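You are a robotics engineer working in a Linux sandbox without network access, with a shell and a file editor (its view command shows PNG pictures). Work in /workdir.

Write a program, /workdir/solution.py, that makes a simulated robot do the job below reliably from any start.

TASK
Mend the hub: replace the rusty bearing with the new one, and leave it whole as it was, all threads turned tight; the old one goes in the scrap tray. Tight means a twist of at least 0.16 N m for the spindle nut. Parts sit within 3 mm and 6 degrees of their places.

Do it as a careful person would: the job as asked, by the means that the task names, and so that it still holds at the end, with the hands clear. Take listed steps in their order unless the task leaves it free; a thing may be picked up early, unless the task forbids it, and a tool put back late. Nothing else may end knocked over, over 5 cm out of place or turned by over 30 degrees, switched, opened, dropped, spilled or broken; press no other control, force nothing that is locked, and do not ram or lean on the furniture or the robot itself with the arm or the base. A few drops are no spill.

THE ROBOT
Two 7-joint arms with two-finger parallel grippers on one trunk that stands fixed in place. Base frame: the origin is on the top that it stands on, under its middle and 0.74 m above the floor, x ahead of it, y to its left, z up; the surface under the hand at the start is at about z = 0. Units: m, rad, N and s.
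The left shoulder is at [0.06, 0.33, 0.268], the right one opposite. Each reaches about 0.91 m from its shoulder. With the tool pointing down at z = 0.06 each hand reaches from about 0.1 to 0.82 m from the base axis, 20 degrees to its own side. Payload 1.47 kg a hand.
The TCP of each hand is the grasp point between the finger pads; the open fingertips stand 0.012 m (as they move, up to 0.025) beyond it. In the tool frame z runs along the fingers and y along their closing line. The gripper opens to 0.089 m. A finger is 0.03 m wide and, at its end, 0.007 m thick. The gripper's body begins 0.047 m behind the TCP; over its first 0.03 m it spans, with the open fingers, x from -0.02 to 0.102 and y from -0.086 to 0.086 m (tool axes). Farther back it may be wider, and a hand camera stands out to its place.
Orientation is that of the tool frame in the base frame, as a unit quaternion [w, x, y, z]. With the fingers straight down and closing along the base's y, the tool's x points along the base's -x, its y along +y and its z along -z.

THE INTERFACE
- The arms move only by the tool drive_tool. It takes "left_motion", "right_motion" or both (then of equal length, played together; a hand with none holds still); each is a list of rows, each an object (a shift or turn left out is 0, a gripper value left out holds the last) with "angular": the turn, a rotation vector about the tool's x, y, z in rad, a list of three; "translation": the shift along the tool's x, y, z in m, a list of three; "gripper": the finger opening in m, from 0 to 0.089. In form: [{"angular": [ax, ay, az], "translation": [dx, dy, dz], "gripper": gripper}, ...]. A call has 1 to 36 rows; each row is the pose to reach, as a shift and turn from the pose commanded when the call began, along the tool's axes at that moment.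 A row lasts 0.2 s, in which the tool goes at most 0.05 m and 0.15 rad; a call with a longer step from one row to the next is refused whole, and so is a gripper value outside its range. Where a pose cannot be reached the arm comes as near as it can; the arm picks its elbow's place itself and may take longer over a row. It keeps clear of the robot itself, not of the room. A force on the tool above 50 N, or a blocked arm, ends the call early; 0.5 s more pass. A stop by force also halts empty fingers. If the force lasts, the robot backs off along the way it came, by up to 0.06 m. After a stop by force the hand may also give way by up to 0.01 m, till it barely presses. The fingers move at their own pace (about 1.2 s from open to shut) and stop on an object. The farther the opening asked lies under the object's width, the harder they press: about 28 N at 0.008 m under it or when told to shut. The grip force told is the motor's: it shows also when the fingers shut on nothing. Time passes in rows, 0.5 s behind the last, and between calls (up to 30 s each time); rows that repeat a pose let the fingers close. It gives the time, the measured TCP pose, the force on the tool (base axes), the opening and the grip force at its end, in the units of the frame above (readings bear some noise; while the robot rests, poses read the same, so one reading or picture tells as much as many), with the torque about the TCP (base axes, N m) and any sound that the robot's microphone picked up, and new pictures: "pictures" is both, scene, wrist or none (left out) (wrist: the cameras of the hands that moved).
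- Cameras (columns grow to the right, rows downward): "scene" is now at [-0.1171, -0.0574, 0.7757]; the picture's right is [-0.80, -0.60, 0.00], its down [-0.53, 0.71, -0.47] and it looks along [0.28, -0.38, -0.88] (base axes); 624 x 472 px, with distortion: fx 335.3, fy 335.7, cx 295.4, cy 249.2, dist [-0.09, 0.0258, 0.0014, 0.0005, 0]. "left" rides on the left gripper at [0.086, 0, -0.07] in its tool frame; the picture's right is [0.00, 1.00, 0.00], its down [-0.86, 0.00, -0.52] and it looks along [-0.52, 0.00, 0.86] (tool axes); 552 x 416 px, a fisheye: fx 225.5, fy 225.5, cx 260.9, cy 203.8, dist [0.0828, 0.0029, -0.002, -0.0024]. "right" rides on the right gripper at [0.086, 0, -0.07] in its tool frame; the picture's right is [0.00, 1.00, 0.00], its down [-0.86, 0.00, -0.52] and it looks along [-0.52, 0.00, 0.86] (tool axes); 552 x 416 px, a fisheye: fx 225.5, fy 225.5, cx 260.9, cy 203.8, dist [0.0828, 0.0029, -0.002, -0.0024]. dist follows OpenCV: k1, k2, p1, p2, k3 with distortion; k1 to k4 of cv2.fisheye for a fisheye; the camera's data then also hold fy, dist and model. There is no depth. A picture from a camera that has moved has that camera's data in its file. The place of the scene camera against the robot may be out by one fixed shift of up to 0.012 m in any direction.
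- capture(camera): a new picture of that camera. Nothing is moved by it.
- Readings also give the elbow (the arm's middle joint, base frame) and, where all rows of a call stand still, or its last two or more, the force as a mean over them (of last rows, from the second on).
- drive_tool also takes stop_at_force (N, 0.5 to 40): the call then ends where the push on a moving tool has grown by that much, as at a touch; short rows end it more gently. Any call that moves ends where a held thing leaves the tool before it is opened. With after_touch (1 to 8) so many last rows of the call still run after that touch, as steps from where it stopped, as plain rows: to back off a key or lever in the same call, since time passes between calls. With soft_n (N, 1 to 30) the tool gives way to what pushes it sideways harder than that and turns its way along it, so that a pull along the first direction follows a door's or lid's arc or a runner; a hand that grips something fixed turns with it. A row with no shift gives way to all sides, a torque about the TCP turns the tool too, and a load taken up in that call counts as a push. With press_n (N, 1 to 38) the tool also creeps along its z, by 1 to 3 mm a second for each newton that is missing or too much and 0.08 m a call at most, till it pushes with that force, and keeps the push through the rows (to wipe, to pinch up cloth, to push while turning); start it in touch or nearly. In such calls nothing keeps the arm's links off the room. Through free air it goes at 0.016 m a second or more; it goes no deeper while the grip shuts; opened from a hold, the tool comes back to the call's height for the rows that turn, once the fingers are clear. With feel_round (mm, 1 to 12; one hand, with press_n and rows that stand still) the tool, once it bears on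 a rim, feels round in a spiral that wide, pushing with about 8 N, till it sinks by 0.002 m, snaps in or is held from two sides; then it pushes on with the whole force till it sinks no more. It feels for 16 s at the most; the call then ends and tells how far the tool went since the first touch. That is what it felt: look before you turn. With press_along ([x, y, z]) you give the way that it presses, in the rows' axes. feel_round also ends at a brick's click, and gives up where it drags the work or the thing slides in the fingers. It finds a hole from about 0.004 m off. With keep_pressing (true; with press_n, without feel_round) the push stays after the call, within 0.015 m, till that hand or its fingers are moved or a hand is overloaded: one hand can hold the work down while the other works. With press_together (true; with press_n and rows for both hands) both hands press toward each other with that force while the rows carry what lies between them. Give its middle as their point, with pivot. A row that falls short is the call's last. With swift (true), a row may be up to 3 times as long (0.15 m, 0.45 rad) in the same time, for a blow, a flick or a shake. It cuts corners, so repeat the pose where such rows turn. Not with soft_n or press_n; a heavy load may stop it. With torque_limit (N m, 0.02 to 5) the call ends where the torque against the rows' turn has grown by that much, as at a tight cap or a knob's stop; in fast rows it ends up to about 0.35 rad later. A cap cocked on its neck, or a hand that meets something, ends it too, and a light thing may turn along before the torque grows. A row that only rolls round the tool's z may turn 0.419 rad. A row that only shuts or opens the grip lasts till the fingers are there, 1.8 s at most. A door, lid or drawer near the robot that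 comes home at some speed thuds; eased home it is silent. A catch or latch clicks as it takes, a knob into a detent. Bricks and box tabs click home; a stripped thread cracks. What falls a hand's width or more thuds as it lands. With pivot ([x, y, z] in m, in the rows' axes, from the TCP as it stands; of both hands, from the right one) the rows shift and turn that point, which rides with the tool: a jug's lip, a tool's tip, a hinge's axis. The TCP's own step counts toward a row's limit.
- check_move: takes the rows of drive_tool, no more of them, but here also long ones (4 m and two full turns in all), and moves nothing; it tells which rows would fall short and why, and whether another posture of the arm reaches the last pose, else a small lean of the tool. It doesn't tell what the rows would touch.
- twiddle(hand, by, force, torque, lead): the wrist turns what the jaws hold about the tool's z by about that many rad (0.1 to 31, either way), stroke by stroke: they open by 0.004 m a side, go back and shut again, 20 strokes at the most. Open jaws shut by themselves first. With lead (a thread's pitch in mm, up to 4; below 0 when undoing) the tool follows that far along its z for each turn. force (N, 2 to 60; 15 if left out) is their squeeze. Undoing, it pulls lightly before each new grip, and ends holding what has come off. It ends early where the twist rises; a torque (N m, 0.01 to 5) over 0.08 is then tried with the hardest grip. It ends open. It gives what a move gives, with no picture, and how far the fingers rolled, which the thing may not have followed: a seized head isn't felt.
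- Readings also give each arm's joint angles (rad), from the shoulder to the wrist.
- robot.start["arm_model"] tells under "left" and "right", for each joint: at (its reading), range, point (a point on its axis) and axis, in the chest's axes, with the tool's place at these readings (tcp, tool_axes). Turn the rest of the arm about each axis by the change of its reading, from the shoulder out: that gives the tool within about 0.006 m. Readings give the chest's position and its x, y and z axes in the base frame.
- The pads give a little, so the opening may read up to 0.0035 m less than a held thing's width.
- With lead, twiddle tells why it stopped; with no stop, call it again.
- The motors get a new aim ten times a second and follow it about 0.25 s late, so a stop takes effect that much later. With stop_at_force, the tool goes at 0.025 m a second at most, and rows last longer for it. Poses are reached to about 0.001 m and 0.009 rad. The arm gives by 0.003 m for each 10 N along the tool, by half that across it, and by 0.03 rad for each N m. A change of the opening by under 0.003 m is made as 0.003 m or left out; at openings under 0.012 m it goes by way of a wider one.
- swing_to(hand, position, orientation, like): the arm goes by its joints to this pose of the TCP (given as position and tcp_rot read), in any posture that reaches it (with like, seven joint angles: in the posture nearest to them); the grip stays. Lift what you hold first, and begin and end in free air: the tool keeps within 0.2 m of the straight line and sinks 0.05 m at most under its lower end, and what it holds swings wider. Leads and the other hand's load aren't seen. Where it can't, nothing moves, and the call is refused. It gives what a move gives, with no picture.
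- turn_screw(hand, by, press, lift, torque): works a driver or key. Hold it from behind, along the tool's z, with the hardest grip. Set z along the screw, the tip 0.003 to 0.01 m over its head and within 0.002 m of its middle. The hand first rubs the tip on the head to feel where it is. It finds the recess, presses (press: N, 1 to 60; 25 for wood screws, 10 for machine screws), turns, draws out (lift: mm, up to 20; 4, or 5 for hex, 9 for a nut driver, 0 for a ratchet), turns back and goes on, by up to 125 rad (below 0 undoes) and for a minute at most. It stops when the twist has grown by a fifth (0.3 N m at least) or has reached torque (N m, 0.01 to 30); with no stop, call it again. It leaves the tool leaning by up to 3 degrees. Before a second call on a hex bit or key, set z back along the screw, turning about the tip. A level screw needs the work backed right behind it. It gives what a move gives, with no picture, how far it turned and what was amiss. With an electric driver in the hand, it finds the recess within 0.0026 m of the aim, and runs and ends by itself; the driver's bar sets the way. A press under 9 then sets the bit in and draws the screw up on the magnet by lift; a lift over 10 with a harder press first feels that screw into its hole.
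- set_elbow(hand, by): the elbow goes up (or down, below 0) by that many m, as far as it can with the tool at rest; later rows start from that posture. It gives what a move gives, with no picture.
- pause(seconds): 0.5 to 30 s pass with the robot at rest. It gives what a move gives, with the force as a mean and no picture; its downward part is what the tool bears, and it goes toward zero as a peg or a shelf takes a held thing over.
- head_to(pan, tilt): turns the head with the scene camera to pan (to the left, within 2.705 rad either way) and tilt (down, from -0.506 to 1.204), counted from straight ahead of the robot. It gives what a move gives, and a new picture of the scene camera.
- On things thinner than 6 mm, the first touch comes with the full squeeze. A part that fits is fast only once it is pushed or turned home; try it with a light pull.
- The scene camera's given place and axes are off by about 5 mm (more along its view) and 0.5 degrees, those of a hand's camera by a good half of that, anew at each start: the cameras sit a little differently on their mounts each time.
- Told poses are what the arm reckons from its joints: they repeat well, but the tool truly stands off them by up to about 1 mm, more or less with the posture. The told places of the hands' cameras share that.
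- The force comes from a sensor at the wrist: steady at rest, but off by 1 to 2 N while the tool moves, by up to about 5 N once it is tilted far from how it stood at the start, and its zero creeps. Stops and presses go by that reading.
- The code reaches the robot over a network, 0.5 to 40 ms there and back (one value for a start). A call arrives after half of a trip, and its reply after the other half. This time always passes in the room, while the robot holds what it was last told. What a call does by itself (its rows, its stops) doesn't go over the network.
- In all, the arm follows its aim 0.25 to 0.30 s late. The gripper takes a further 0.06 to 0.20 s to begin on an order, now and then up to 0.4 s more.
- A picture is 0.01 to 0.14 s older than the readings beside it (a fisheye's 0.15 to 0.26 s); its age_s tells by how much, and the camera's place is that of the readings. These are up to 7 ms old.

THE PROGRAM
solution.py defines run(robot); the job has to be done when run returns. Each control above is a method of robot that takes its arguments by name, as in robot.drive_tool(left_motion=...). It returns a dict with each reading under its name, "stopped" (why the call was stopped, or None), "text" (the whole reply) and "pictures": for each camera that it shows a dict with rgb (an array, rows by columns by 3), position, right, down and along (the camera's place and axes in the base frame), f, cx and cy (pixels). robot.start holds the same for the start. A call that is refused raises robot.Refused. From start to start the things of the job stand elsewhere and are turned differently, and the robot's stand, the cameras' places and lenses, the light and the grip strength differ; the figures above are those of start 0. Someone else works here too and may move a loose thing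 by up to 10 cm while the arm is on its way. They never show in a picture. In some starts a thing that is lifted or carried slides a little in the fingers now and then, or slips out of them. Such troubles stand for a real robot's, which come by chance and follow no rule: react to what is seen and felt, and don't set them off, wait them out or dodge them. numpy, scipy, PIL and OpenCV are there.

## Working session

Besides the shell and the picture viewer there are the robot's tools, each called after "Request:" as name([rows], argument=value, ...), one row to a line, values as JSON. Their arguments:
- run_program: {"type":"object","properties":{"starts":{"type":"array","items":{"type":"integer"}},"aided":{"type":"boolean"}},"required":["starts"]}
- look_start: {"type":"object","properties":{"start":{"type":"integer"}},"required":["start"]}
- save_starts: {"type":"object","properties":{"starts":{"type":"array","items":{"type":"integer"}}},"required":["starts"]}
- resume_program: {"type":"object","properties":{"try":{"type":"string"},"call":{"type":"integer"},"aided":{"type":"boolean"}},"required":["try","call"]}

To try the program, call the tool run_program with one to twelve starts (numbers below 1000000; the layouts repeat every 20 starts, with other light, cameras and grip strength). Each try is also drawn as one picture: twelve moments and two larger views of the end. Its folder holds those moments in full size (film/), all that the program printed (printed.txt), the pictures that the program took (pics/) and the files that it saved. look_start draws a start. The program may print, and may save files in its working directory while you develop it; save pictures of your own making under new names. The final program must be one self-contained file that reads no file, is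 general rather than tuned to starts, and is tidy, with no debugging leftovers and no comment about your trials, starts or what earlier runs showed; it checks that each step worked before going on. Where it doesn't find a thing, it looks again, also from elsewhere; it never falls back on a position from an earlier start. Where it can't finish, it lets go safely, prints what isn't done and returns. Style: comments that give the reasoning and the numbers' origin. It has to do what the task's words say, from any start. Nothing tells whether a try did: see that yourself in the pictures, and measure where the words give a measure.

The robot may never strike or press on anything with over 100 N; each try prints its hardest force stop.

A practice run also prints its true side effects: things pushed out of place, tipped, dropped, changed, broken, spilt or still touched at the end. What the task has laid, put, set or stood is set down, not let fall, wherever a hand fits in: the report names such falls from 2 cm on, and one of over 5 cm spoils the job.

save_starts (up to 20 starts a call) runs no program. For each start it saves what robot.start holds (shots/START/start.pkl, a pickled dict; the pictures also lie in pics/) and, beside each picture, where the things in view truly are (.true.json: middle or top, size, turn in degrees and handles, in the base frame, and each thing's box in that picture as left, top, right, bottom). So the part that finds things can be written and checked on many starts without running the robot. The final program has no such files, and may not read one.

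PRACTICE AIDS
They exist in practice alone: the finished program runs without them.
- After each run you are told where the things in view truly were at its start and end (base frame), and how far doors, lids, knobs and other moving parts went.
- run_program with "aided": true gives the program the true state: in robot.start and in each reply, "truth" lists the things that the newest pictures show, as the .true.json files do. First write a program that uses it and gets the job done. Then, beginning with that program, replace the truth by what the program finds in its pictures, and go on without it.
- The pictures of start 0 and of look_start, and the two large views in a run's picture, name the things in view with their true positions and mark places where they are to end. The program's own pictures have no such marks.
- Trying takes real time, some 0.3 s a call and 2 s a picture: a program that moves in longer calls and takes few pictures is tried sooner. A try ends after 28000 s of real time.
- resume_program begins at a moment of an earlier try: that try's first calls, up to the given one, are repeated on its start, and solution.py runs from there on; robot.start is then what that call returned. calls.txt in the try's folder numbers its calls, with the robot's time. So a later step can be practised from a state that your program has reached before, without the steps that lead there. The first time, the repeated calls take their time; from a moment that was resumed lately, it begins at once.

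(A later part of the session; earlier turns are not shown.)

```bash
cd /workdir; cat src/a_model.py src/b_motion.py
```

```text
"""Mend the trailer hub.

The hub is stripped from the top (cap, retainer, nut, washer, outer bearing, hub body, spacer),
each part is set down on a free piece of the bench, the rusty bearing goes into the scrap tray,
the new one onto the spindle, and all parts go back in the leaflet's order.

Units are m, rad and N. A hand pose is [x, y, z, heading, lean]: the place of the TCP, the
direction of the hand's camera side, and how far the hand leans from upright toward that side.
"""
from copy import copy
from dataclasses import dataclass, replace

import cv2
import numpy as np
from scipy.sparse.csgraph import dijkstra
from scipy.spatial.transform import Rotation

UP = np.array([0.0, 0.0, 1.0])
HEADINGS = np.arange(24) * np.pi / 12


class Trouble(Exception):
    """A step did not work. Its caller may try again or in another way."""


# ---------------------------------------------------------------------------------------------
# The things of the job. Sizes are measured on the parts; all heights are above a part's foot.
# ---------------------------------------------------------------------------------------------

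@dataclass(frozen=True)
class Part:
    name: str
    radius: float   # at its widest
    height: float
    width: float    # what the jaws close on
    tips: float     # height of the fingertips in a grip
    seat: float     # height of its foot above the bench when it is fitted
    fold: int = 0   # how many headings suit the jaws: on the nut's flats, between the studs; 0 for any

    def headings(self, spin):
        """The headings to grip it with, given one that suits."""
        return spin + np.arange(self.fold) * 2 * np.pi / self.fold if self.fold else HEADINGS


CAP = Part('grease cap', 0.028, 0.056, 0.056, 0.008, 0.074)
RETAINER = Part('nut retainer', 0.0215, 0.013, 0.043, 0.001, 0.104)
NUT = Part('spindle nut', 0.0185, 0.014, 0.032, 0.003, 0.101, fold=6)
WASHER = Part('washer', 0.023, 0.005, 0.046, 0.0004, 0.096)
OUTER = Part('outer bearing', 0.0215, 0.022, 0.043, 0.0135, 0.074)
BODY = Part('hub body', 0.064, 0.066, 0.056, 0.040, 0.020, fold=4)
SPACER = Part('spacer', 0.019, 0.029, 0.038, 0.012, 0.044)
# An inner bearing is a cone that can be held only by the 3.5 mm rib at its foot.
RUSTY = Part('rusty bearing', 0.0265, 0.020, 0.053, 0.0008, 0.024)
NEW = Part('new bearing', 0.0265, 0.020, 0.053, 0.0008, 0.024)
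STACK = (CAP, RETAINER, NUT, WASHER, OUTER, BODY, SPACER)   # from the top down

SPINDLE_TOP = 0.1125
PITCH = 0.00175
PLATE_HALF, PLATE_FACE, PLATE_TOP = 0.060, 0.010, 0.016     # the red plate, and its bolt heads
TRAY_HALF, TRAY_TOP, TRAY_FLOOR = 0.065, 0.030, 0.004
# The leaflet is an A3 sheet that leans back on a prop.
LEAFLET_HALF, LEAFLET_DEPTH, LEAFLET_LEAN, LEAFLET_TOP = 0.21, 0.193, 0.134, 0.265


# ---------------------------------------------------------------------------------------------
# Geometry
# ---------------------------------------------------------------------------------------------

def wrap(angle, period=2 * np.pi):
    return (angle + period / 2) % period - period / 2


def unit(angle):
    return np.stack([np.cos(angle), np.sin(angle)], -1)


def bearing_of(vector):
    return np.arctan2(vector[..., 1], vector[..., 0])


def norm(vector):
    return np.sqrt((np.asarray(vector) ** 2).sum(-1))


def turned(xy, angle):
    c, s = np.cos(angle), np.sin(angle)
    return np.stack([c * xy[..., 0] - s * xy[..., 1], s * xy[..., 0] + c * xy[..., 1]], -1)


def ring(radius, z, count):
    xy = radius * unit(np.arange(count) * 2 * np.pi / count)
    return np.c_[xy, np.full(count, z)]


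def hand_axes(heading, lean=0.0):
    """The tool's axes (as columns) for a heading and a lean; takes arrays too."""
    heading, lean = np.broadcast_arrays(heading, lean)
    c, s, cl, sl = np.cos(heading), np.sin(heading), np.cos(lean), np.sin(lean)
    return np.stack([np.stack([c * cl, s, -c * sl], -1), np.stack([s * cl, -c, -s * sl], -1),
                     np.stack([-sl, 0 * sl, -cl], -1)], -2)


def pose_of(tcp, axes):
    return np.array([*tcp, bearing_of(axes[:, 1]) + np.pi / 2, np.arcsin(-axes[2, 0])])


def rotvec(matrix):
    return Rotation.from_matrix(matrix).as_rotvec()


def rotation(vector):
    return Rotation.from_rotvec(vector).as_matrix()


def tip_reach(opening):
    """How far the fingertips stand beyond the TCP: they swing on a 55 mm parallel linkage."""
    return 0.0124 + np.sqrt(0.055 ** 2 - (0.0355 - (0.089 - opening) / 2) ** 2) - 0.042


@dataclass(frozen=True)
class Grip:
    """How a part sits in the hand."""
    part: Part
    lean: float
    foot: tuple     # the middle of its foot, in tool axes
    opening: float  # of the jaws on the way in and out

    def pose(self, xy, foot_z, heading):
        """The hand pose(s) that put the part's foot at xy and foot_z."""
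        heading = np.asarray(heading, float)
        xy = np.broadcast_to(xy, heading.shape + (2,))
        foot = np.concatenate([xy, np.full(heading.shape + (1,), foot_z)], -1)
        tcp = foot - hand_axes(heading, self.lean) @ self.foot
        return np.concatenate([tcp, heading[..., None], np.full_like(heading, self.lean)[..., None]], -1)

    def spheres(self):
        """The held part as [x, y, z, radius] spheres in tool axes: its lower rim."""
        size = 0.012 if self.part is BODY else 0.006
        rim = ring(self.part.radius - size / 2, size, 12 if self.part is BODY else 8)
        return np.c_[rim @ hand_axes(0.0, self.lean) + self.foot, np.full(len(rim), size)]


def grip_on(part, lean=0.0):
    """The grip on a part that stands on something flat. Leaning fingers reach lowest with one corner,
    15 mm from their middle; the part is set where the 3 mm of pad above that corner are widest."""
    opening = 2 * NUT.radius + 0.012 if part is NUT else part.width + (0.010 if lean else 0.014)
    if not lean:
        return Grip(part, 0.0, (0.0, 0.0, tip_reach(part.width) + part.tips), opening)
    from_corner = [0.0014 * (np.tan(lean) - 1 / np.tan(lean)), 0, -part.tips] @ hand_axes(0.0, lean)
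    return Grip(part, lean, tuple(from_corner + [0.015, 0, tip_reach(part.width)]), opening)


# The inner bearing sits 9 cm under the spindle's end, deeper than the palm (7 cm) lets an upright
# hand go. Leaning toward the camera side lets the spindle pass the palm's thin side.
RUSTY_GRIP = Grip(RUSTY, 0.62, (0.006, 0.0, 0.0205), 0.068)
NEW_GRIP = grip_on(NEW, 0.68)
# The washer overhangs the outer bearing, so on the spindle the rounded fingertips can go past its foot.
WASHER_GRIP = replace(grip_on(WASHER), foot=(0.0, 0.0, tip_reach(WASHER.width) - 0.0012))


def lifted(pose, rise):
    return pose + np.multiply.outer(rise, [0, 0, 1, 0, 0])


# ---------------------------------------------------------------------------------------------
# The robot's shape and kinematics
# ---------------------------------------------------------------------------------------------

# Each link as (joints before it, radius, centre line), for the right arm standing straight up.
LINKS = (
    (0, 0.048, [(0, 0, 0.03), (0, 0, 0.155)]),
    (1, 0.048, [(0, 0, 0.19), (0, 0, 0.268), (0, 0.05, 0.268)]),
    (2, 0.050, [(0, 0.08, 0.268), (0, 0.08, 0.35), (0, 0, 0.39), (0, 0, 0.48)]),
    (3, 0.048, [(0.01, 0.01, 0.52), (0.0525, 0.025, 0.561), (0.0525, -0.04, 0.561)]),
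    (4, 0.046, [(0.0525, -0.07, 0.561), (-0.025, -0.06, 0.65), (-0.025, 0.005, 0.66), (-0.025, 0, 0.74)]),
    (5, 0.043, [(-0.025, 0, 0.79), (-0.025, -0.06, 0.83), (-0.025, -0.06, 0.9035)]),
    (6, 0.042, [(-0.025, -0.03, 0.9035), (-0.025, 0, 0.9035), (-0.101, 0, 0.9035), (-0.101, 0, 0.98)]),
)
# The trunk: a drum, the plate on it, and the pole that slants back to the head.
TRUNK = np.array([(0, 0, 0.02, 0.055), (-0.14, 0, 0.78, 0.09)]
                 + [(x, 0, 0.082, 0.032) for x in np.linspace(-0.08, 0.055, 6)]
                 + [(-0.16 * t, 0, 0.09 + 0.63 * t, 0.036) for t in np.linspace(0.05, 1, 16)])
FEET, FOOT_RADIUS = np.array([(0.06, 0.33), (0.06, -0.33), (0.0, 0.0)]), 0.08  # where the robot stands
# The joint servos' stiffness (N m / rad) and the hand's own give along the tool (m / N),
# fitted to how the TCP sags under a known push.
SERVO_STIFFNESS = np.array([1500.0, 1500, 1000, 1000, 1000, 800, 800])
HAND_GIVE = 0.0003


def hand_spheres(opening):
    """The gripper and its camera as [x, y, z, radius] spheres in tool axes."""
    half, tip = opening / 2, tip_reach(opening)
    finger = [(x, half + 0.0035, tip - 0.0045, 0.0045) for x in (-0.011, 0, 0.011)]
    finger += [(x, half + 0.005, tip - 0.018, 0.008) for x in (-0.008, 0.008)]
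    finger += [(0, half + 0.008, tip - 0.034, 0.015), (0, half + 0.025, tip - 0.060, 0.018),
               (0, half / 2 + 0.031, tip / 2 - 0.076, 0.018), (0, 0.028, -0.070, 0.023), (0, 0.018, -0.108, 0.036)]
    middle = [(0, 0, -0.070, 0.023), (0, 0, -0.150, 0.044), (0.088, 0, -0.078, 0.020), (0.060, 0, -0.108, 0.016)]
    return np.array(finger + [(x, -y, z, r) for x, y, z, r in finger] + middle)


class Chain:
    """One arm's kinematics. All methods take any number of postures at once."""

    def __init__(self, model, chest):
        self.low, self.high = np.array(model['range']).T
        self.axis = np.array(model['axis'])
        self.axis /= norm(self.axis)[:, None]
        self.point = np.array(model['point']) + chest
        self.tcp = np.array(model['tcp']) + chest
        self.tool = Rotation.from_matrix(np.array(model['tool_axes']).T).as_matrix()
        # Restate the model for all joints at zero, where LINKS is measured.
        R, t = self.frames(-np.array(model['at']))
        self.axis = np.einsum('iab,ib->ia', R[:7], self.axis)
        self.point = np.einsum('iab,ib->ia', R[:7], self.point) + t[:7]
        self.tcp, self.tool = R[7] @ self.tcp + t[7], R[7] @ self.tool
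        self.base = self.point[0, :2]
        self.side = np.sign(self.axis[0, 2])    # -1 for the left arm, the right one's mirror image
        spheres = []
        for link, radius, line in LINKS:
            line = np.array(line) * [1, self.side, 1]
            points = [line[0]] + [p for a, b in zip(line, line[1:])
                                  for p in np.linspace(a, b, 1 + int(np.ceil(norm(b - a) / 0.045)))[1:]]
            spheres += [(link, *(p + [*self.base, 0]), radius) for p in points]
        spheres = np.array(spheres)
        self.link_of, self.link_spheres = spheres[:, 0].astype(int), spheres[:, 1:]

    def frames(self, q):
        """The rotation and shift of links 0 to 7."""
        cross = np.cross(np.eye(3), self.axis[:, None])
        angle = q[..., None, None]
        turn = np.eye(3) + np.sin(angle) * cross + (1 - np.cos(angle)) * (cross @ cross)
        shift = self.point - (turn @ self.point[..., None])[..., 0]
        R, t = [np.broadcast_to(np.eye(3), q.shape[:-1] + (3, 3))], [np.zeros(q.shape[:-1] + (3,))]
        for i in range(7):
            t.append(t[-1] + (R[-1] @ shift[..., i, :, None])[..., 0])
            R.append(R[-1] @ turn[..., i, :, :])
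        return np.stack(R, -3), np.stack(t, -2)

    def tool_at(self, q):
        """The TCP, the tool's axes and the Jacobian."""
        R, t = self.frames(q)
        tcp = R[..., 7, :, :] @ self.tcp + t[..., 7, :]
        axis = (R[..., :7, :, :] @ self.axis[..., None])[..., 0]
        point = (R[..., :7, :, :] @ self.point[..., None])[..., 0] + t[..., :7, :]
        jacobian = np.concatenate([np.cross(axis, tcp[..., None, :] - point), axis], -1).swapaxes(-1, -2)
        return tcp, R[..., 7, :, :] @ self.tool, jacobian

    def solve(self, q, pose, steps):
        """Go from q to the pose by least joint motion, as drive_tool does. Gives the posture and the miss."""
        axes = hand_axes(pose[..., 3], pose[..., 4])
        for step in range(steps + 1):
            tcp, now, jacobian = self.tool_at(q)
            turn = 0.5 * np.cross(now.swapaxes(-1, -2), axes.swapaxes(-1, -2)).sum(-2)
            error = np.concatenate([pose[..., :3] - tcp, turn], -1)
            if step == steps:
                return q, norm(error[..., :3]) + 0.1 * norm((now - axes).reshape(*q.shape[:-1], 9))
            across = jacobian.swapaxes(-1, -2)
            change = (across @ np.linalg.solve(jacobian @ across + 1e-4 * np.eye(6), error[..., None]))[..., 0]
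            change *= np.minimum(1, 0.5 / (np.abs(change).max(-1, keepdims=True) + 1e-9))
            q = np.clip(q + change, self.low, self.high)

    def posture(self, pose):
        """The plain elbow-up posture for a pose, and the miss. The last joint is at zero when
        the camera faces away from the arm's base."""
        wrist = pose[..., :2] + 0.25 * np.sin(pose[..., 4:]) * unit(pose[..., 3]) - self.base
        seed = np.broadcast_to([0.0, 0.3, 0, 2.0, 0, 0.85, 0], pose.shape[:-1] + (7,)).copy()
        seed[..., 0] = self.side * bearing_of(wrist)
        seed[..., 6] = self.side * wrap(bearing_of(wrist) - pose[..., 3])
        return self.solve(seed, pose, 9)

    def spheres(self, q, hand):
        """The links' spheres and then the hand's, placed for q: centres and radii."""
        R, t = self.frames(q)
        local = np.r_[self.link_spheres[:, :3], hand[:, :3] @ self.tool.T + self.tcp]
        link = np.r_[self.link_of, np.full(len(hand), 7)]
        centres = [(R[..., i, :, :] @ local[link == i].T).swapaxes(-1, -2) + t[..., i, None, :] for i in range(8)]
        return np.concatenate(centres, -2), np.r_[self.link_spheres[:, 3], hand[:, 3]]

    def give(self, q):
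        """How the tool shifts and turns for each newton that pushes it up."""
        _, axes, jacobian = self.tool_at(q)
        give = (jacobian / SERVO_STIFFNESS) @ jacobian[2]
        give[:3] += HAND_GIVE * (UP + axes[:, 2] * axes[2, 2]) / 2     # half as much across the tool
        return give


# ---------------------------------------------------------------------------------------------
# What is known of the bench
# ---------------------------------------------------------------------------------------------

# Gaps that the arms keep: about twice the error of what is known of each obstacle.
GAP_PART, GAP_LEAFLET, GAP_TRUNK = 0.004, 0.014, 0.010
GAP_ARM = 0.024     # the controller keeps two links 0.024 to 0.033 m apart, as these spheres measure it
GAP_COLUMN = 0.139  # and it keeps a wrist's axis 0.135 m from the other arm's upright part
GAP_JOINT = 0.2     # nearer to a joint's limit the arm swings its elbow about
STRETCHED = 0.35    # the elbow's angle when the arm is at its longest
AMPLE = 0.02        # more room than this beyond those gaps makes a move no better


def beyond(first, second):
    """Distance from a solid, given the signed distances from two square sets of its faces."""
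    return np.hypot(np.maximum(first, 0), np.maximum(second, 0)) + np.minimum(np.maximum(first, second), 0)


def sphere_gap(centres, radii, others):
    """The least gap between each posture's spheres and some fixed spheres."""
    square = (centres ** 2).sum(-1)[..., None] - 2 * centres @ others[:, :3].T + (others[:, :3] ** 2).sum(-1)
< truncated lines 308-436 >
...ove it up to rise, with the other arm at rest."""
        q, miss = self.chain.posture(lifted(poses[..., None, :], np.linspace(0, rise, 2 + int(rise / 0.035))))
        room = self.room(q, others=self.other.body(self.other.rests[0]), **how)
        return np.where(miss < 0.0005, room, -1.0).min(-1)

    def best(self, poses, rise, near=None, **how):
        """The three roomiest of some poses; of equal ones those nearest to a heading, or to the present one."""
        room = self.rate(poses, rise, **how)
        order = np.argsort(0.001 * np.abs(wrap(poses[:, 3] - (self.pose[3] if near is None else near))) - room)[:3]
        if room[order[0]] < 0:
            raise Trouble(f'the {self.name} hand has no room at {poses[0, :2].round(3)}')
        return poses[order[room[order] >= max(0, room[order[0]] - 0.006)]]

    def routes(self, goals, height):
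        """Ways to each goal: up to a height, across (straight or in a bow) and down."""
        start, goals = self.pose, goals.copy()
        # Turn the way that keeps the last joint from its limit.
        swept = wrap(bearing_of(goals[:, :2] - self.chain.base) - bearing_of(start[:2] - self.chain.base))
        rolled = self.chain.side * (self.q[6] - self.chain.posture(goals)[0][:, 6])
        goals[:, 3] += 2 * np.pi * np.round((start[3] + swept + rolled - goals[:, 3]) / (2 * np.pi))
        far = np.abs(goals - start).max(0)
        along = np.linspace(0, 1, 3 + int(max(np.hypot(*far[:2]) / 0.018, far[3:].max() / 0.12)))[:, None]
        routes, index = [], []
        for bow in (0, 0.2, -0.2, 0.45, -0.45) if np.hypot(*far[:2]) > 0.08 else (0,):
            for i, goal in enumerate(goals):
                across = start + along * (goal - start)
                across[:, :2] += bow * np.sin(np.pi * along) * turned(goal[:2] - start[:2], np.pi / 2)
                across[:, 2] = max(height, goal[2])
                routes.append(np.r_[np.linspace(start, across[0], LEG, endpoint=False), across,
                                    np.linspace(across[-1], goal, LEG + 1)[1:]])
                index.append(i)
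        return np.array(routes), np.array(index)

    def follow(self, routes):
        """The postures that the arm will take along routes from where it is, and whether it can follow."""
        q, postures, follows = np.tile(self.q, (len(routes), 1)), [], True
        for step in routes.swapaxes(0, 1):
            before, (q, miss) = q, self.chain.solve(q, step, 3)
            follows &= (miss < 0.001) & (np.abs(q - before).max(-1) < 0.6)
            postures.append(q)
        return np.stack(postures, 1), follows

    def plan(self, goals, depth, opening, skip):
        """The lowest roomy route to one of the goals that ends near the plain posture and lets the hand
        sink by depth. Gives the route and the goal's index, or None."""
        wide = self.width if self.grip or opening is None else max(self.width, opening)
        cramped = min(0.0, float(self.room(self.q, wide, self.grip)))
        sinking = np.linspace(0, depth, 2 + int(depth / 0.03))[:, None] * [0, 0, -1, 0, 0]
        plain, low = self.chain.posture(goals)[0], goals[:, 2].min()
        best, best_score = None, -0.001
        for height in [low] + [z for z in (0.10, 0.14, 0.19, 0.25, 0.33) if z > low + 0.015]:
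            routes, index = self.routes(goals, height)
            steps = routes.shape[1]
            q, follows = self.follow(np.concatenate([routes, routes[:, -1:] + sinking], 1))
            follows &= np.abs(q[:, steps] - plain[index]).max(-1) < 0.5
            room = np.c_[self.room(q[:, :steps], wide, self.grip), self.room(q[:, steps:], opening, self.grip, skip)]
            # The hand has to get out of wherever it is.
            room[:, :LEG] = np.where(np.abs(routes[:, :LEG, 2] - self.tcp[2]) < 0.02, AMPLE, room[:, :LEG] - cramped)
            score = np.where(follows, room.min(1), -1) - 1e-4 * np.arange(len(routes))
            i = score.argmax()
            if score[i] > best_score + (0.003 if best else 0):
                best, best_score = (routes[i], index[i]), score[i]
            if best_score > 0.5 * AMPLE:
                break
        return best

    def swing_plan(self, goals, preference=0.5):
        """The postures to swing through to one of some goal postures, the first ones preferred.
        This is the shortest clear path among postures above both ends and all around the base."""
        ends = [self.pose] + [pose_of(*self.chain.tool_at(q)[:2]) for q in goals[:3]]
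        poses = [lifted(end, rise) for end in ends for rise in (0.0, 0.05, 0.11, 0.2)]
        poses += [[*(self.chain.base + reach * unit(toward)), z, toward + roll, 0] for toward in np.arange(-2.8, 3, 0.4)
                  for reach, z in ((0.3, 0.25), (0.48, 0.22), (0.22, 0.35), (0.4, 0.42)) for roll in (0, 1.6, -1.6)]
        between, miss = self.chain.posture(np.array(poses))
        nodes = np.r_[[self.q], goals, between[(miss < 0.0005) & (self.room(between, grip=self.grip) > 0)]]
        cramped = np.minimum(0, self.room(nodes, grip=self.grip))
        lengths = 0.5 + norm((nodes[:, None] - nodes) * [1, 1, 1, 0.7, 0.4, 0.4, 0.2])
        lengths[:, cramped < -0.003] = np.inf
        checked = np.zeros(lengths.shape, bool)
        for _ in range(400):
            cost, before = dijkstra(lengths, indices=0, return_predecessors=True)
            path = [1 + np.argmin(cost[1:1 + len(goals)] + preference * np.arange(len(goals)))]
            if np.isinf(cost[path[0]]):
                break
            while path[0]:
                path.insert(0, before[path[0]])
            legs = [(a, b) for a, b in zip(path, path[1:]) if not checked[a, b]]
            if not legs:
                return nodes[path[1:]], path[-1] - 1
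            for a, b in legs:
                share = np.linspace(0, 1, 4 + int(lengths[a, b] / 0.06))
                room = self.room(nodes[a] + share[:, None] * (nodes[b] - nodes[a]), grip=self.grip)
                checked[a, b] = checked[b, a] = True
                if (room < np.interp(share, [0, 0.3, 0.7, 1], [cramped[a], 0, 0, cramped[b]]) - 0.001).any():
                    lengths[a, b] = lengths[b, a] = np.inf
        raise Trouble(f'the {self.name} arm finds no clear way')

    # ----- driving -----

    def take_in(self, reply, aim):
        """Read the reply to a move toward an aim, and raise what went wrong. Gives why the move was stopped."""
        self.read(reply)
        stopped, short = reply['stopped'] or '', 'out of reach' in reply['text']
        self.aim = (self.tcp, self.axes) if stopped or short else aim
        if self.grip and (self.width < self.grip.part.width - 0.007 or 'left the tool' in stopped):
            part, self.grip = self.grip.part, None
            raise Dropped(part)
        if short:
            self.shyness += 0.003 * ('would meet' in reply['text'])
            raise Trouble(f'the {self.name} arm fell short of its aim')
        if stopped and 'asked' not in stopped and 'left the tool' not in stopped:
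            raise Trouble(f'the {self.name} arm was {stopped}')
        return stopped

    def drive(self, poses, **options):
        """Play one row for each (tcp, axes) or (tcp, axes, opening). True if a touch or a twist ended it."""
        for first in range(0, len(poses), CALL_ROWS):
            chunk, (origin, frame) = poses[first:first + CALL_ROWS], self.aim
            rows = [dict(translation=((pose[0] - origin) @ frame).tolist(), angular=rotvec(frame.T @ pose[1]).tolist(),
                         **({'gripper': float(pose[2])} if len(pose) > 2 else {})) for pose in chunk]
            stopped = self.take_in(self.robot.drive_tool(**{f'{self.name}_motion': rows}, **options), chunk[-1][:2])
            # 'A held thing left the tool' is also said when bare fingertips come off what they pressed on.
            if 'asked' in stopped or (stopped and self.line_to(*chunk[-1][:2], **options)):
                return True
        return False

    def line_to(self, tcp, axes, step=ROW_SHIFT, turn=ROW_TURN, hold=0, **options):
        origin, frame = self.aim
        vector = rotvec(frame.T @ axes)
        count = max(1, int(np.ceil(max(norm(tcp - origin) / step, norm(vector) / turn))))
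        poses = [(origin + (tcp - origin) * t, frame @ rotation(vector * t)) for t in np.arange(1, count + 1) / count]
        return self.drive(poses + poses[-1:] * hold, **options)

    def line(self, pose, **options):
        """Go straight to a pose."""
        return self.line_to(pose[:3], hand_axes(pose[3], pose[4]), **options)

    def jaws(self, opening):
        self.drive([(*self.aim, opening)])

    def close(self, grip):
        """Close the jaws with their full force, and check that they are on the part."""
        self.jaws(grip.part.width - 0.012)
        # The pads' give takes up to 3.5 mm off the reading.
        if not -0.0035 < self.width - grip.part.width < 0.0015:
            width = self.width
            self.jaws(grip.opening)
            raise Trouble(f'the jaws closed to {width:.4f} m, which is not the {grip.part.name}')
        self.grip = grip

    def release(self):
        opening, self.grip = self.grip.opening, None
        self.jaws(opening)

    def travel(self, goals, depth=0.0, opening=None, skip=()):
        """Go clear of everything to one of the goals, from which the hand must be able to sink by depth
        with that opening. Gives the goal that it went to."""
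        plan = self.plan(goals, depth, opening, skip)
        if plan is None:
            postures, index = self.swing_plan(self.chain.posture(goals)[0])
            self.swing(postures)
            plan = goals[[index] * (2 * LEG + 1)], index
        route, index = plan
        # Equal rows along each leg, and one more at its end so that the corner is not cut.
        poses, pace = [], 0.7 if self.grip else 1.0
        for leg in route[:LEG + 1], route[LEG:-LEG], route[-LEG - 1:]:
            steps = np.diff(leg, axis=0)
            time = np.r_[0, np.cumsum(np.maximum(norm(steps[:, :3]) / ROW_SHIFT, norm(steps[:, 3:]) / ROW_TURN))] / pace
            if time[-1] > 0.05:
                at = np.r_[np.linspace(0, time[-1], 1 + int(np.ceil(time[-1])))[1:], time[-1]]
                poses += list(np.stack([np.interp(at, time, column) for column in leg.T], -1))
        jaws = () if opening is None or self.grip else (opening,)
        self.drive([(p[:3], hand_axes(p[3], p[4]), *jaws) for p in poses or route[-1:]])
        return goals[index]

    def swing(self, postures):
        """Go through postures by the joints. The controller refuses a piece on which the tool would stray
        from the straight line or a held part would tip; then shorter pieces do."""
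        for goal in postures:
            start, done = self.q, 0.0
            piece = 1 / (1 + int(np.abs((goal - start) * [1, 1, 1, 1, 0.5, 0.5, 0.3]).max()))
            while done < 0.999:
                q = start + (goal - start) * min(1.0, done + piece)
                tcp, axes, _ = self.chain.tool_at(q)
                quaternion = np.roll(Rotation.from_matrix(axes).as_quat(), 1)
                try:
                    reply = self.robot.swing_to(hand=self.name, position=tcp.tolist(), orientation=quaternion.tolist(),
                                                like=q.tolist())
                except self.robot.Refused as refusal:
                    if piece < 0.05:
                        raise Trouble(f'the {self.name} arm cannot swing: {refusal}')
                    piece /= 2
                else:
                    self.take_in(reply, (tcp, axes))
                    done += piece

    def choose_rests(self, busy):
        """Rank folded postures with the hand high up by how clear they keep of the other arm's way to
        the places 'busy'. The upper arm stands upright, so joints 1 and 3 can turn the bulge of the
        shoulder one way and the forearm another."""
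        shoulder, forearm = (a.ravel() for a in np.meshgrid(np.arange(-2.7, 2.8, 0.3), np.arange(-2.7, 1.0, 0.3)))
        q = np.tile([0.0, 0, 0, 0.95, 0, np.pi - 0.95, 0], (len(shoulder), 1))
        q[:, 0], q[:, 2] = shoulder, forearm - shoulder
        q = q[self.room(q, others=self.other.body()[:4]) > 0.005]
        if not len(q):
            raise Trouble(f'the {self.name} arm has no place to rest')
        centres, radii = self.chain.spheres(q, hand_spheres(self.width))
        way = np.linspace(self.other.chain.base, busy, 6).reshape(-1, 2)
        gap = norm(centres[:, :, None, :2] - way).min(-1) - radii
        cost = np.exp(-gap / 0.07)[:, 6:].sum(1) + 0.01 * np.abs(q - self.q)[:, [0, 2]].sum(1)
        self.rests = q[np.argsort(cost)[:12]]

    def rest(self):
        """Get out of the other arm's way."""
        if np.abs(self.rests[0] - self.q).max() > 0.1:
            postures, index = self.swing_plan(self.rests, preference=10.0)
            self.swing(postures)
            self.rests = np.roll(self.rests, -index, 0)

    # ----- working along the vertical -----

    def touch(self, pose, rise, step=0.002, force=2.5):
        """Go slowly to a pose lifted by rise. True if something was touched on the way."""
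        return self.line(lifted(pose, rise), step=step, stop_at_force=force)

    def strain(self, pose, way, zero):
        """Push down (way 1) or pull up (way -1) along the vertical of a pose, by 4 N more at each step,
        and yield the force after each. A loaded arm also sags sideways and tips, which would jam a close
        fit: that much is asked for the other way, and the hand gives way to what side force is left."""
        give, xy, z = self.chain.give(self.q), pose[:2], self.aim[0][2]
        while True:
            load = self.force - zero
            ahead = load[2] + 2.5 * way if abs(load[2]) > 1.5 else 0.0
            xy = np.clip(xy + 0.0001 * load[:2], pose[:2] - 0.003, pose[:2] + 0.003)
            z -= 4.0 * way * give[2]
            self.drive([(np.r_[xy - give[:2] * ahead, z], rotation(-give[3:] * ahead) @ hand_axes(pose[3], pose[4]))] * 2)
            yield way * (self.force[2] - zero[2])

    def wring(self, pose, push, angle, spiral=0.0):
        """Turn the held part to and fro about its upright axis, under a light push. While it turns, friction
        acts along the turn, so a ring that would wedge under a straight push sinks. A spiral adds a circle
        of that radius, to find a hole."""
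        axes = hand_axes(pose[3], pose[4])
        lever = axes @ self.grip.foot
        foot = np.r_[pose[:2], self.tcp[2] - push * self.chain.give(self.q)[2]] + lever
        poses = []
        for phase in np.arange(1, 9) * np.pi / 4:
            turn = rotation(UP * angle * np.sin(phase))
            poses.append((foot + np.r_[unit(phase), 0] * spiral * (phase < 6) - turn @ lever, turn @ axes))
        self.drive(poses)

    def ease(self, pose):
        """Take the load off after strain(), staying where the hand has got to."""
        self.line(np.r_[self.tcp, pose[3:]], step=0.01)
```

```bash
cd /workdir; sed -n 284,290p src/a_model.py; sed -n 1,155p src/b_motion.py
```

```text
        return give


# ---------------------------------------------------------------------------------------------
# What is known of the bench
# ---------------------------------------------------------------------------------------------

# Gaps that the arms keep: about twice the error of what is known of each obstacle.
GAP_PART, GAP_LEAFLET, GAP_TRUNK = 0.004, 0.014, 0.010
GAP_ARM = 0.024     # the controller keeps two links 0.024 to 0.033 m apart, as these spheres measure it
GAP_COLUMN = 0.139  # and it keeps a wrist's axis 0.135 m from the other arm's upright part
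GAP_JOINT = 0.2     # nearer to a joint's limit the arm swings its elbow about
STRETCHED = 0.35    # the elbow's angle when the arm is at its longest
AMPLE = 0.02        # more room than this beyond those gaps makes a move no better


def beyond(first, second):
    """Distance from a solid, given the signed distances from two square sets of its faces."""
    return np.hypot(np.maximum(first, 0), np.maximum(second, 0)) + np.minimum(np.maximum(first, second), 0)


def sphere_gap(centres, radii, others):
    """The least gap between each posture's spheres and some fixed spheres."""
    square = (centres ** 2).sum(-1)[..., None] - 2 * centres @ others[:, :3].T + (others[:, :3] ** 2).sum(-1)
    return ((np.sqrt(np.maximum(square, 0)) - others[:, 3]).min(-1) - radii).min(-1)


def square_gap(points, xy, turn):
    """How far points lie from a square's middle, measured square to its sides."""
    return np.abs(turned(points[..., :2] - xy, -turn)).max(-1)


class Bench:
    def __init__(self):
        self.normals = self.edges = None    # the bench top is where normals @ xy < edges
        self.fence = None                   # how far the arms may go along each normal
        self.hub = self.plate = None        # xy of the spindle, and the turn of its plate
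        self.tray = self.leaflet = None     # x, y and turn; the leaflet's is of its front edge
        self.fitted = [RUSTY, *reversed(STACK)]
        self.loose = {}                     # part: xy
        self.tipped = {}                    # part: its axis, if it does not stand upright
        self.spin = {}                      # part: a heading that suits the jaws

    def inside(self, xy):
        return (self.edges - xy @ self.normals.T).min(-1)

    def floor(self, xy):
        """The height of what a loose part would lie on."""
        return (TRAY_FLOOR * (square_gap(xy, self.tray[:2], self.tray[2]) < TRAY_HALF)
                + PLATE_FACE * (square_gap(xy, self.hub, self.plate) < PLATE_HALF))

    def leaflet_gap(self, points):
        back, along = np.moveaxis(turned(points[..., :2] - self.leaflet[:2], -self.leaflet[2]), -1, 0)
        z, prop = points[..., 2], LEAFLET_DEPTH - LEAFLET_LEAN
        sheet = (z * LEAFLET_LEAN - back * LEAFLET_TOP) / np.hypot(LEAFLET_LEAN, LEAFLET_TOP)
        rear = (z * prop + (back - LEAFLET_DEPTH) * LEAFLET_TOP) / np.hypot(prop, LEAFLET_TOP)
        return beyond(np.abs(along) - LEAFLET_HALF, np.maximum(np.maximum(sheet, rear), z - LEAFLET_TOP))

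    def gap(self, points, skip=()):
        """How far points are from the things on the bench, less the gaps to be kept."""
        xy, z = points[..., :2], points[..., 2]
        gap = self.leaflet_gap(points) - GAP_LEAFLET
        posts = [(at, np.hypot(p.radius, p.height / 2), max(p.height, 2 * p.radius)) if p in self.tipped
                 else (at, p.radius, p.height + TRAY_FLOOR) for p, at in self.loose.items() if p not in skip]
        if self.hub is not None and 'hub' not in skip:
            posts += [(self.hub, 0.016, SPINDLE_TOP)] + [(self.hub, p.radius, p.seat + p.height) for p in self.fitted]
            gap = np.minimum(gap, beyond(square_gap(xy, self.hub, self.plate) - PLATE_HALF, z - PLATE_TOP) - GAP_PART)
        for at, radius, top in posts:
            gap = np.minimum(gap, beyond(norm(xy - at) - radius, z - top) - GAP_PART)
        if self.tray is not None:
            wall = np.abs(square_gap(xy, self.tray[:2], self.tray[2]) - (TRAY_HALF - 0.0035)) - 0.0035
            gap = np.minimum(gap, beyond(wall, z - TRAY_TOP) - GAP_PART)
        return gap

    def room(self, centres, radii, skip=()):
        """How much room each posture's spheres have."""
        gap = np.minimum(self.gap(centres, skip), (self.fence - centres[..., :2] @ self.normals.T).min(-1))
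        # The bench top is only a limit: fingers do touch it.
        return np.where(centres[..., 2] - radii < -0.004, -1.0, gap - radii).min(-1)

    def floor_gap(self, xy, skip=()):
        """How far places on the bench top are from its edges and from all that stands on it."""
        points = np.concatenate([xy, np.zeros(xy.shape[:-1] + (1,))], -1)
        gaps = [self.gap(points, skip), self.inside(xy) - 0.01, norm(xy[..., None, :] - FEET).min(-1) - FOOT_RADIUS]
        if self.tray is not None:
            gaps.append(square_gap(xy, self.tray[:2], self.tray[2]) - TRAY_HALF)
        return np.minimum.reduce(gaps)


# ---------------------------------------------------------------------------------------------
# Moving an arm
# ---------------------------------------------------------------------------------------------

ROW_SHIFT, ROW_TURN, CALL_ROWS = 0.04, 0.14, 36     # a little under drive_tool's limits
LEG = 9     # steps in which a route's rise and descent are checked: 3 cm at most


class Dropped(Trouble):
    def __init__(self, part):
        super().__init__(f'the {part.name} slipped from the fingers')
        self.part = part


class Arm:
    def __init__(self, robot, name, bench):
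        self.robot, self.name, self.bench = robot, name, bench
        self.chain = Chain(robot.start['arm_model'][name], np.array(robot.start['chest position']))
        self.other = None       # the other arm
        self.grip = None        # what the hand holds
        self.rests = None       # postures in which it is out of the other's way, best first
        self.shyness = GAP_ARM  # grows when the controller turns out to want more
        self.read(robot.start)
        self.aim = self.tcp, self.axes      # the commanded pose, which rows count from

    # ----- readings -----

    def read(self, reply):
        def value(key):
            return np.array(reply[f'{self.name}_{key}'])
        self.tcp, self.q = value('position'), value('joint angles')
        self.axes = Rotation.from_quat(np.roll(value('tcp_rot'), -1)).as_matrix()
        self.force, self.torque, self.width = value('force'), value('torque'), float(value('grip_width'))
        self.heard = ' '.join(line for line in reply['text'].splitlines() if line.startswith('heard'))

    @property
    def pose(self):
        return pose_of(self.tcp, self.axes)

    def body(self, q=None):
        """The whole arm as [x, y, z, radius] spheres."""
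        centres, radii = self.chain.spheres(self.q if q is None else q, hand_spheres(self.width))
        return np.c_[centres, radii]

    # ----- planning -----

    def room(self, q, opening=None, grip=None, skip=(), others=None):
        """The room that postures leave, up to AMPLE. Below zero they must not be taken."""
        others = self.other.body() if others is None else others
        hand = hand_spheres(self.width if opening is None else opening)
        centres, radii = self.chain.spheres(q, hand if grip is None else np.r_[hand, grip.spheres()])
        link = np.r_[self.chain.link_of, np.full(len(radii) - len(self.chain.link_of), 7)]
        moving, inner, outer = link >= 2, link <= 2, link >= 5
        room = self.bench.room(centres[..., moving, :], radii[moving], skip)
        trunk, other = (sphere_gap(centres[..., moving, :], radii[moving], fixed) for fixed in (TRUNK, others))
        own = norm(centres[..., outer, None, :] - centres[..., None, inner, :]) - radii[outer, None] - radii[inner]
        joints = np.minimum(np.minimum(q - self.chain.low, self.chain.high - q).min(-1), q[..., 3] - STRETCHED) - GAP_JOINT
        column = norm(centres[..., link == 6, :2][..., -3:, :] - self.other.chain.base).min(-1) - GAP_COLUMN + GAP_ARM
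        terms = [room, trunk - GAP_TRUNK, (np.minimum.reduce([other, column, own.min((-1, -2))]) - self.shyness) * 0.6, joints * 0.06]
        self.terms = terms
        return np.minimum(np.minimum.reduce(terms), AMPLE)

    def rate(self, poses, rise, **how):
        """The room for the hand at each pose and straight above it up to rise, with the other arm at rest."""
        q, miss = self.chain.posture(lifted(poses[..., None, :], np.linspace(0, rise, 2 + int(rise / 0.035))))
        room = self.room(q, others=self.other.body(self.other.rests[0]), **how)
        return np.where(miss < 0.0005, room, -1.0).min(-1)
```

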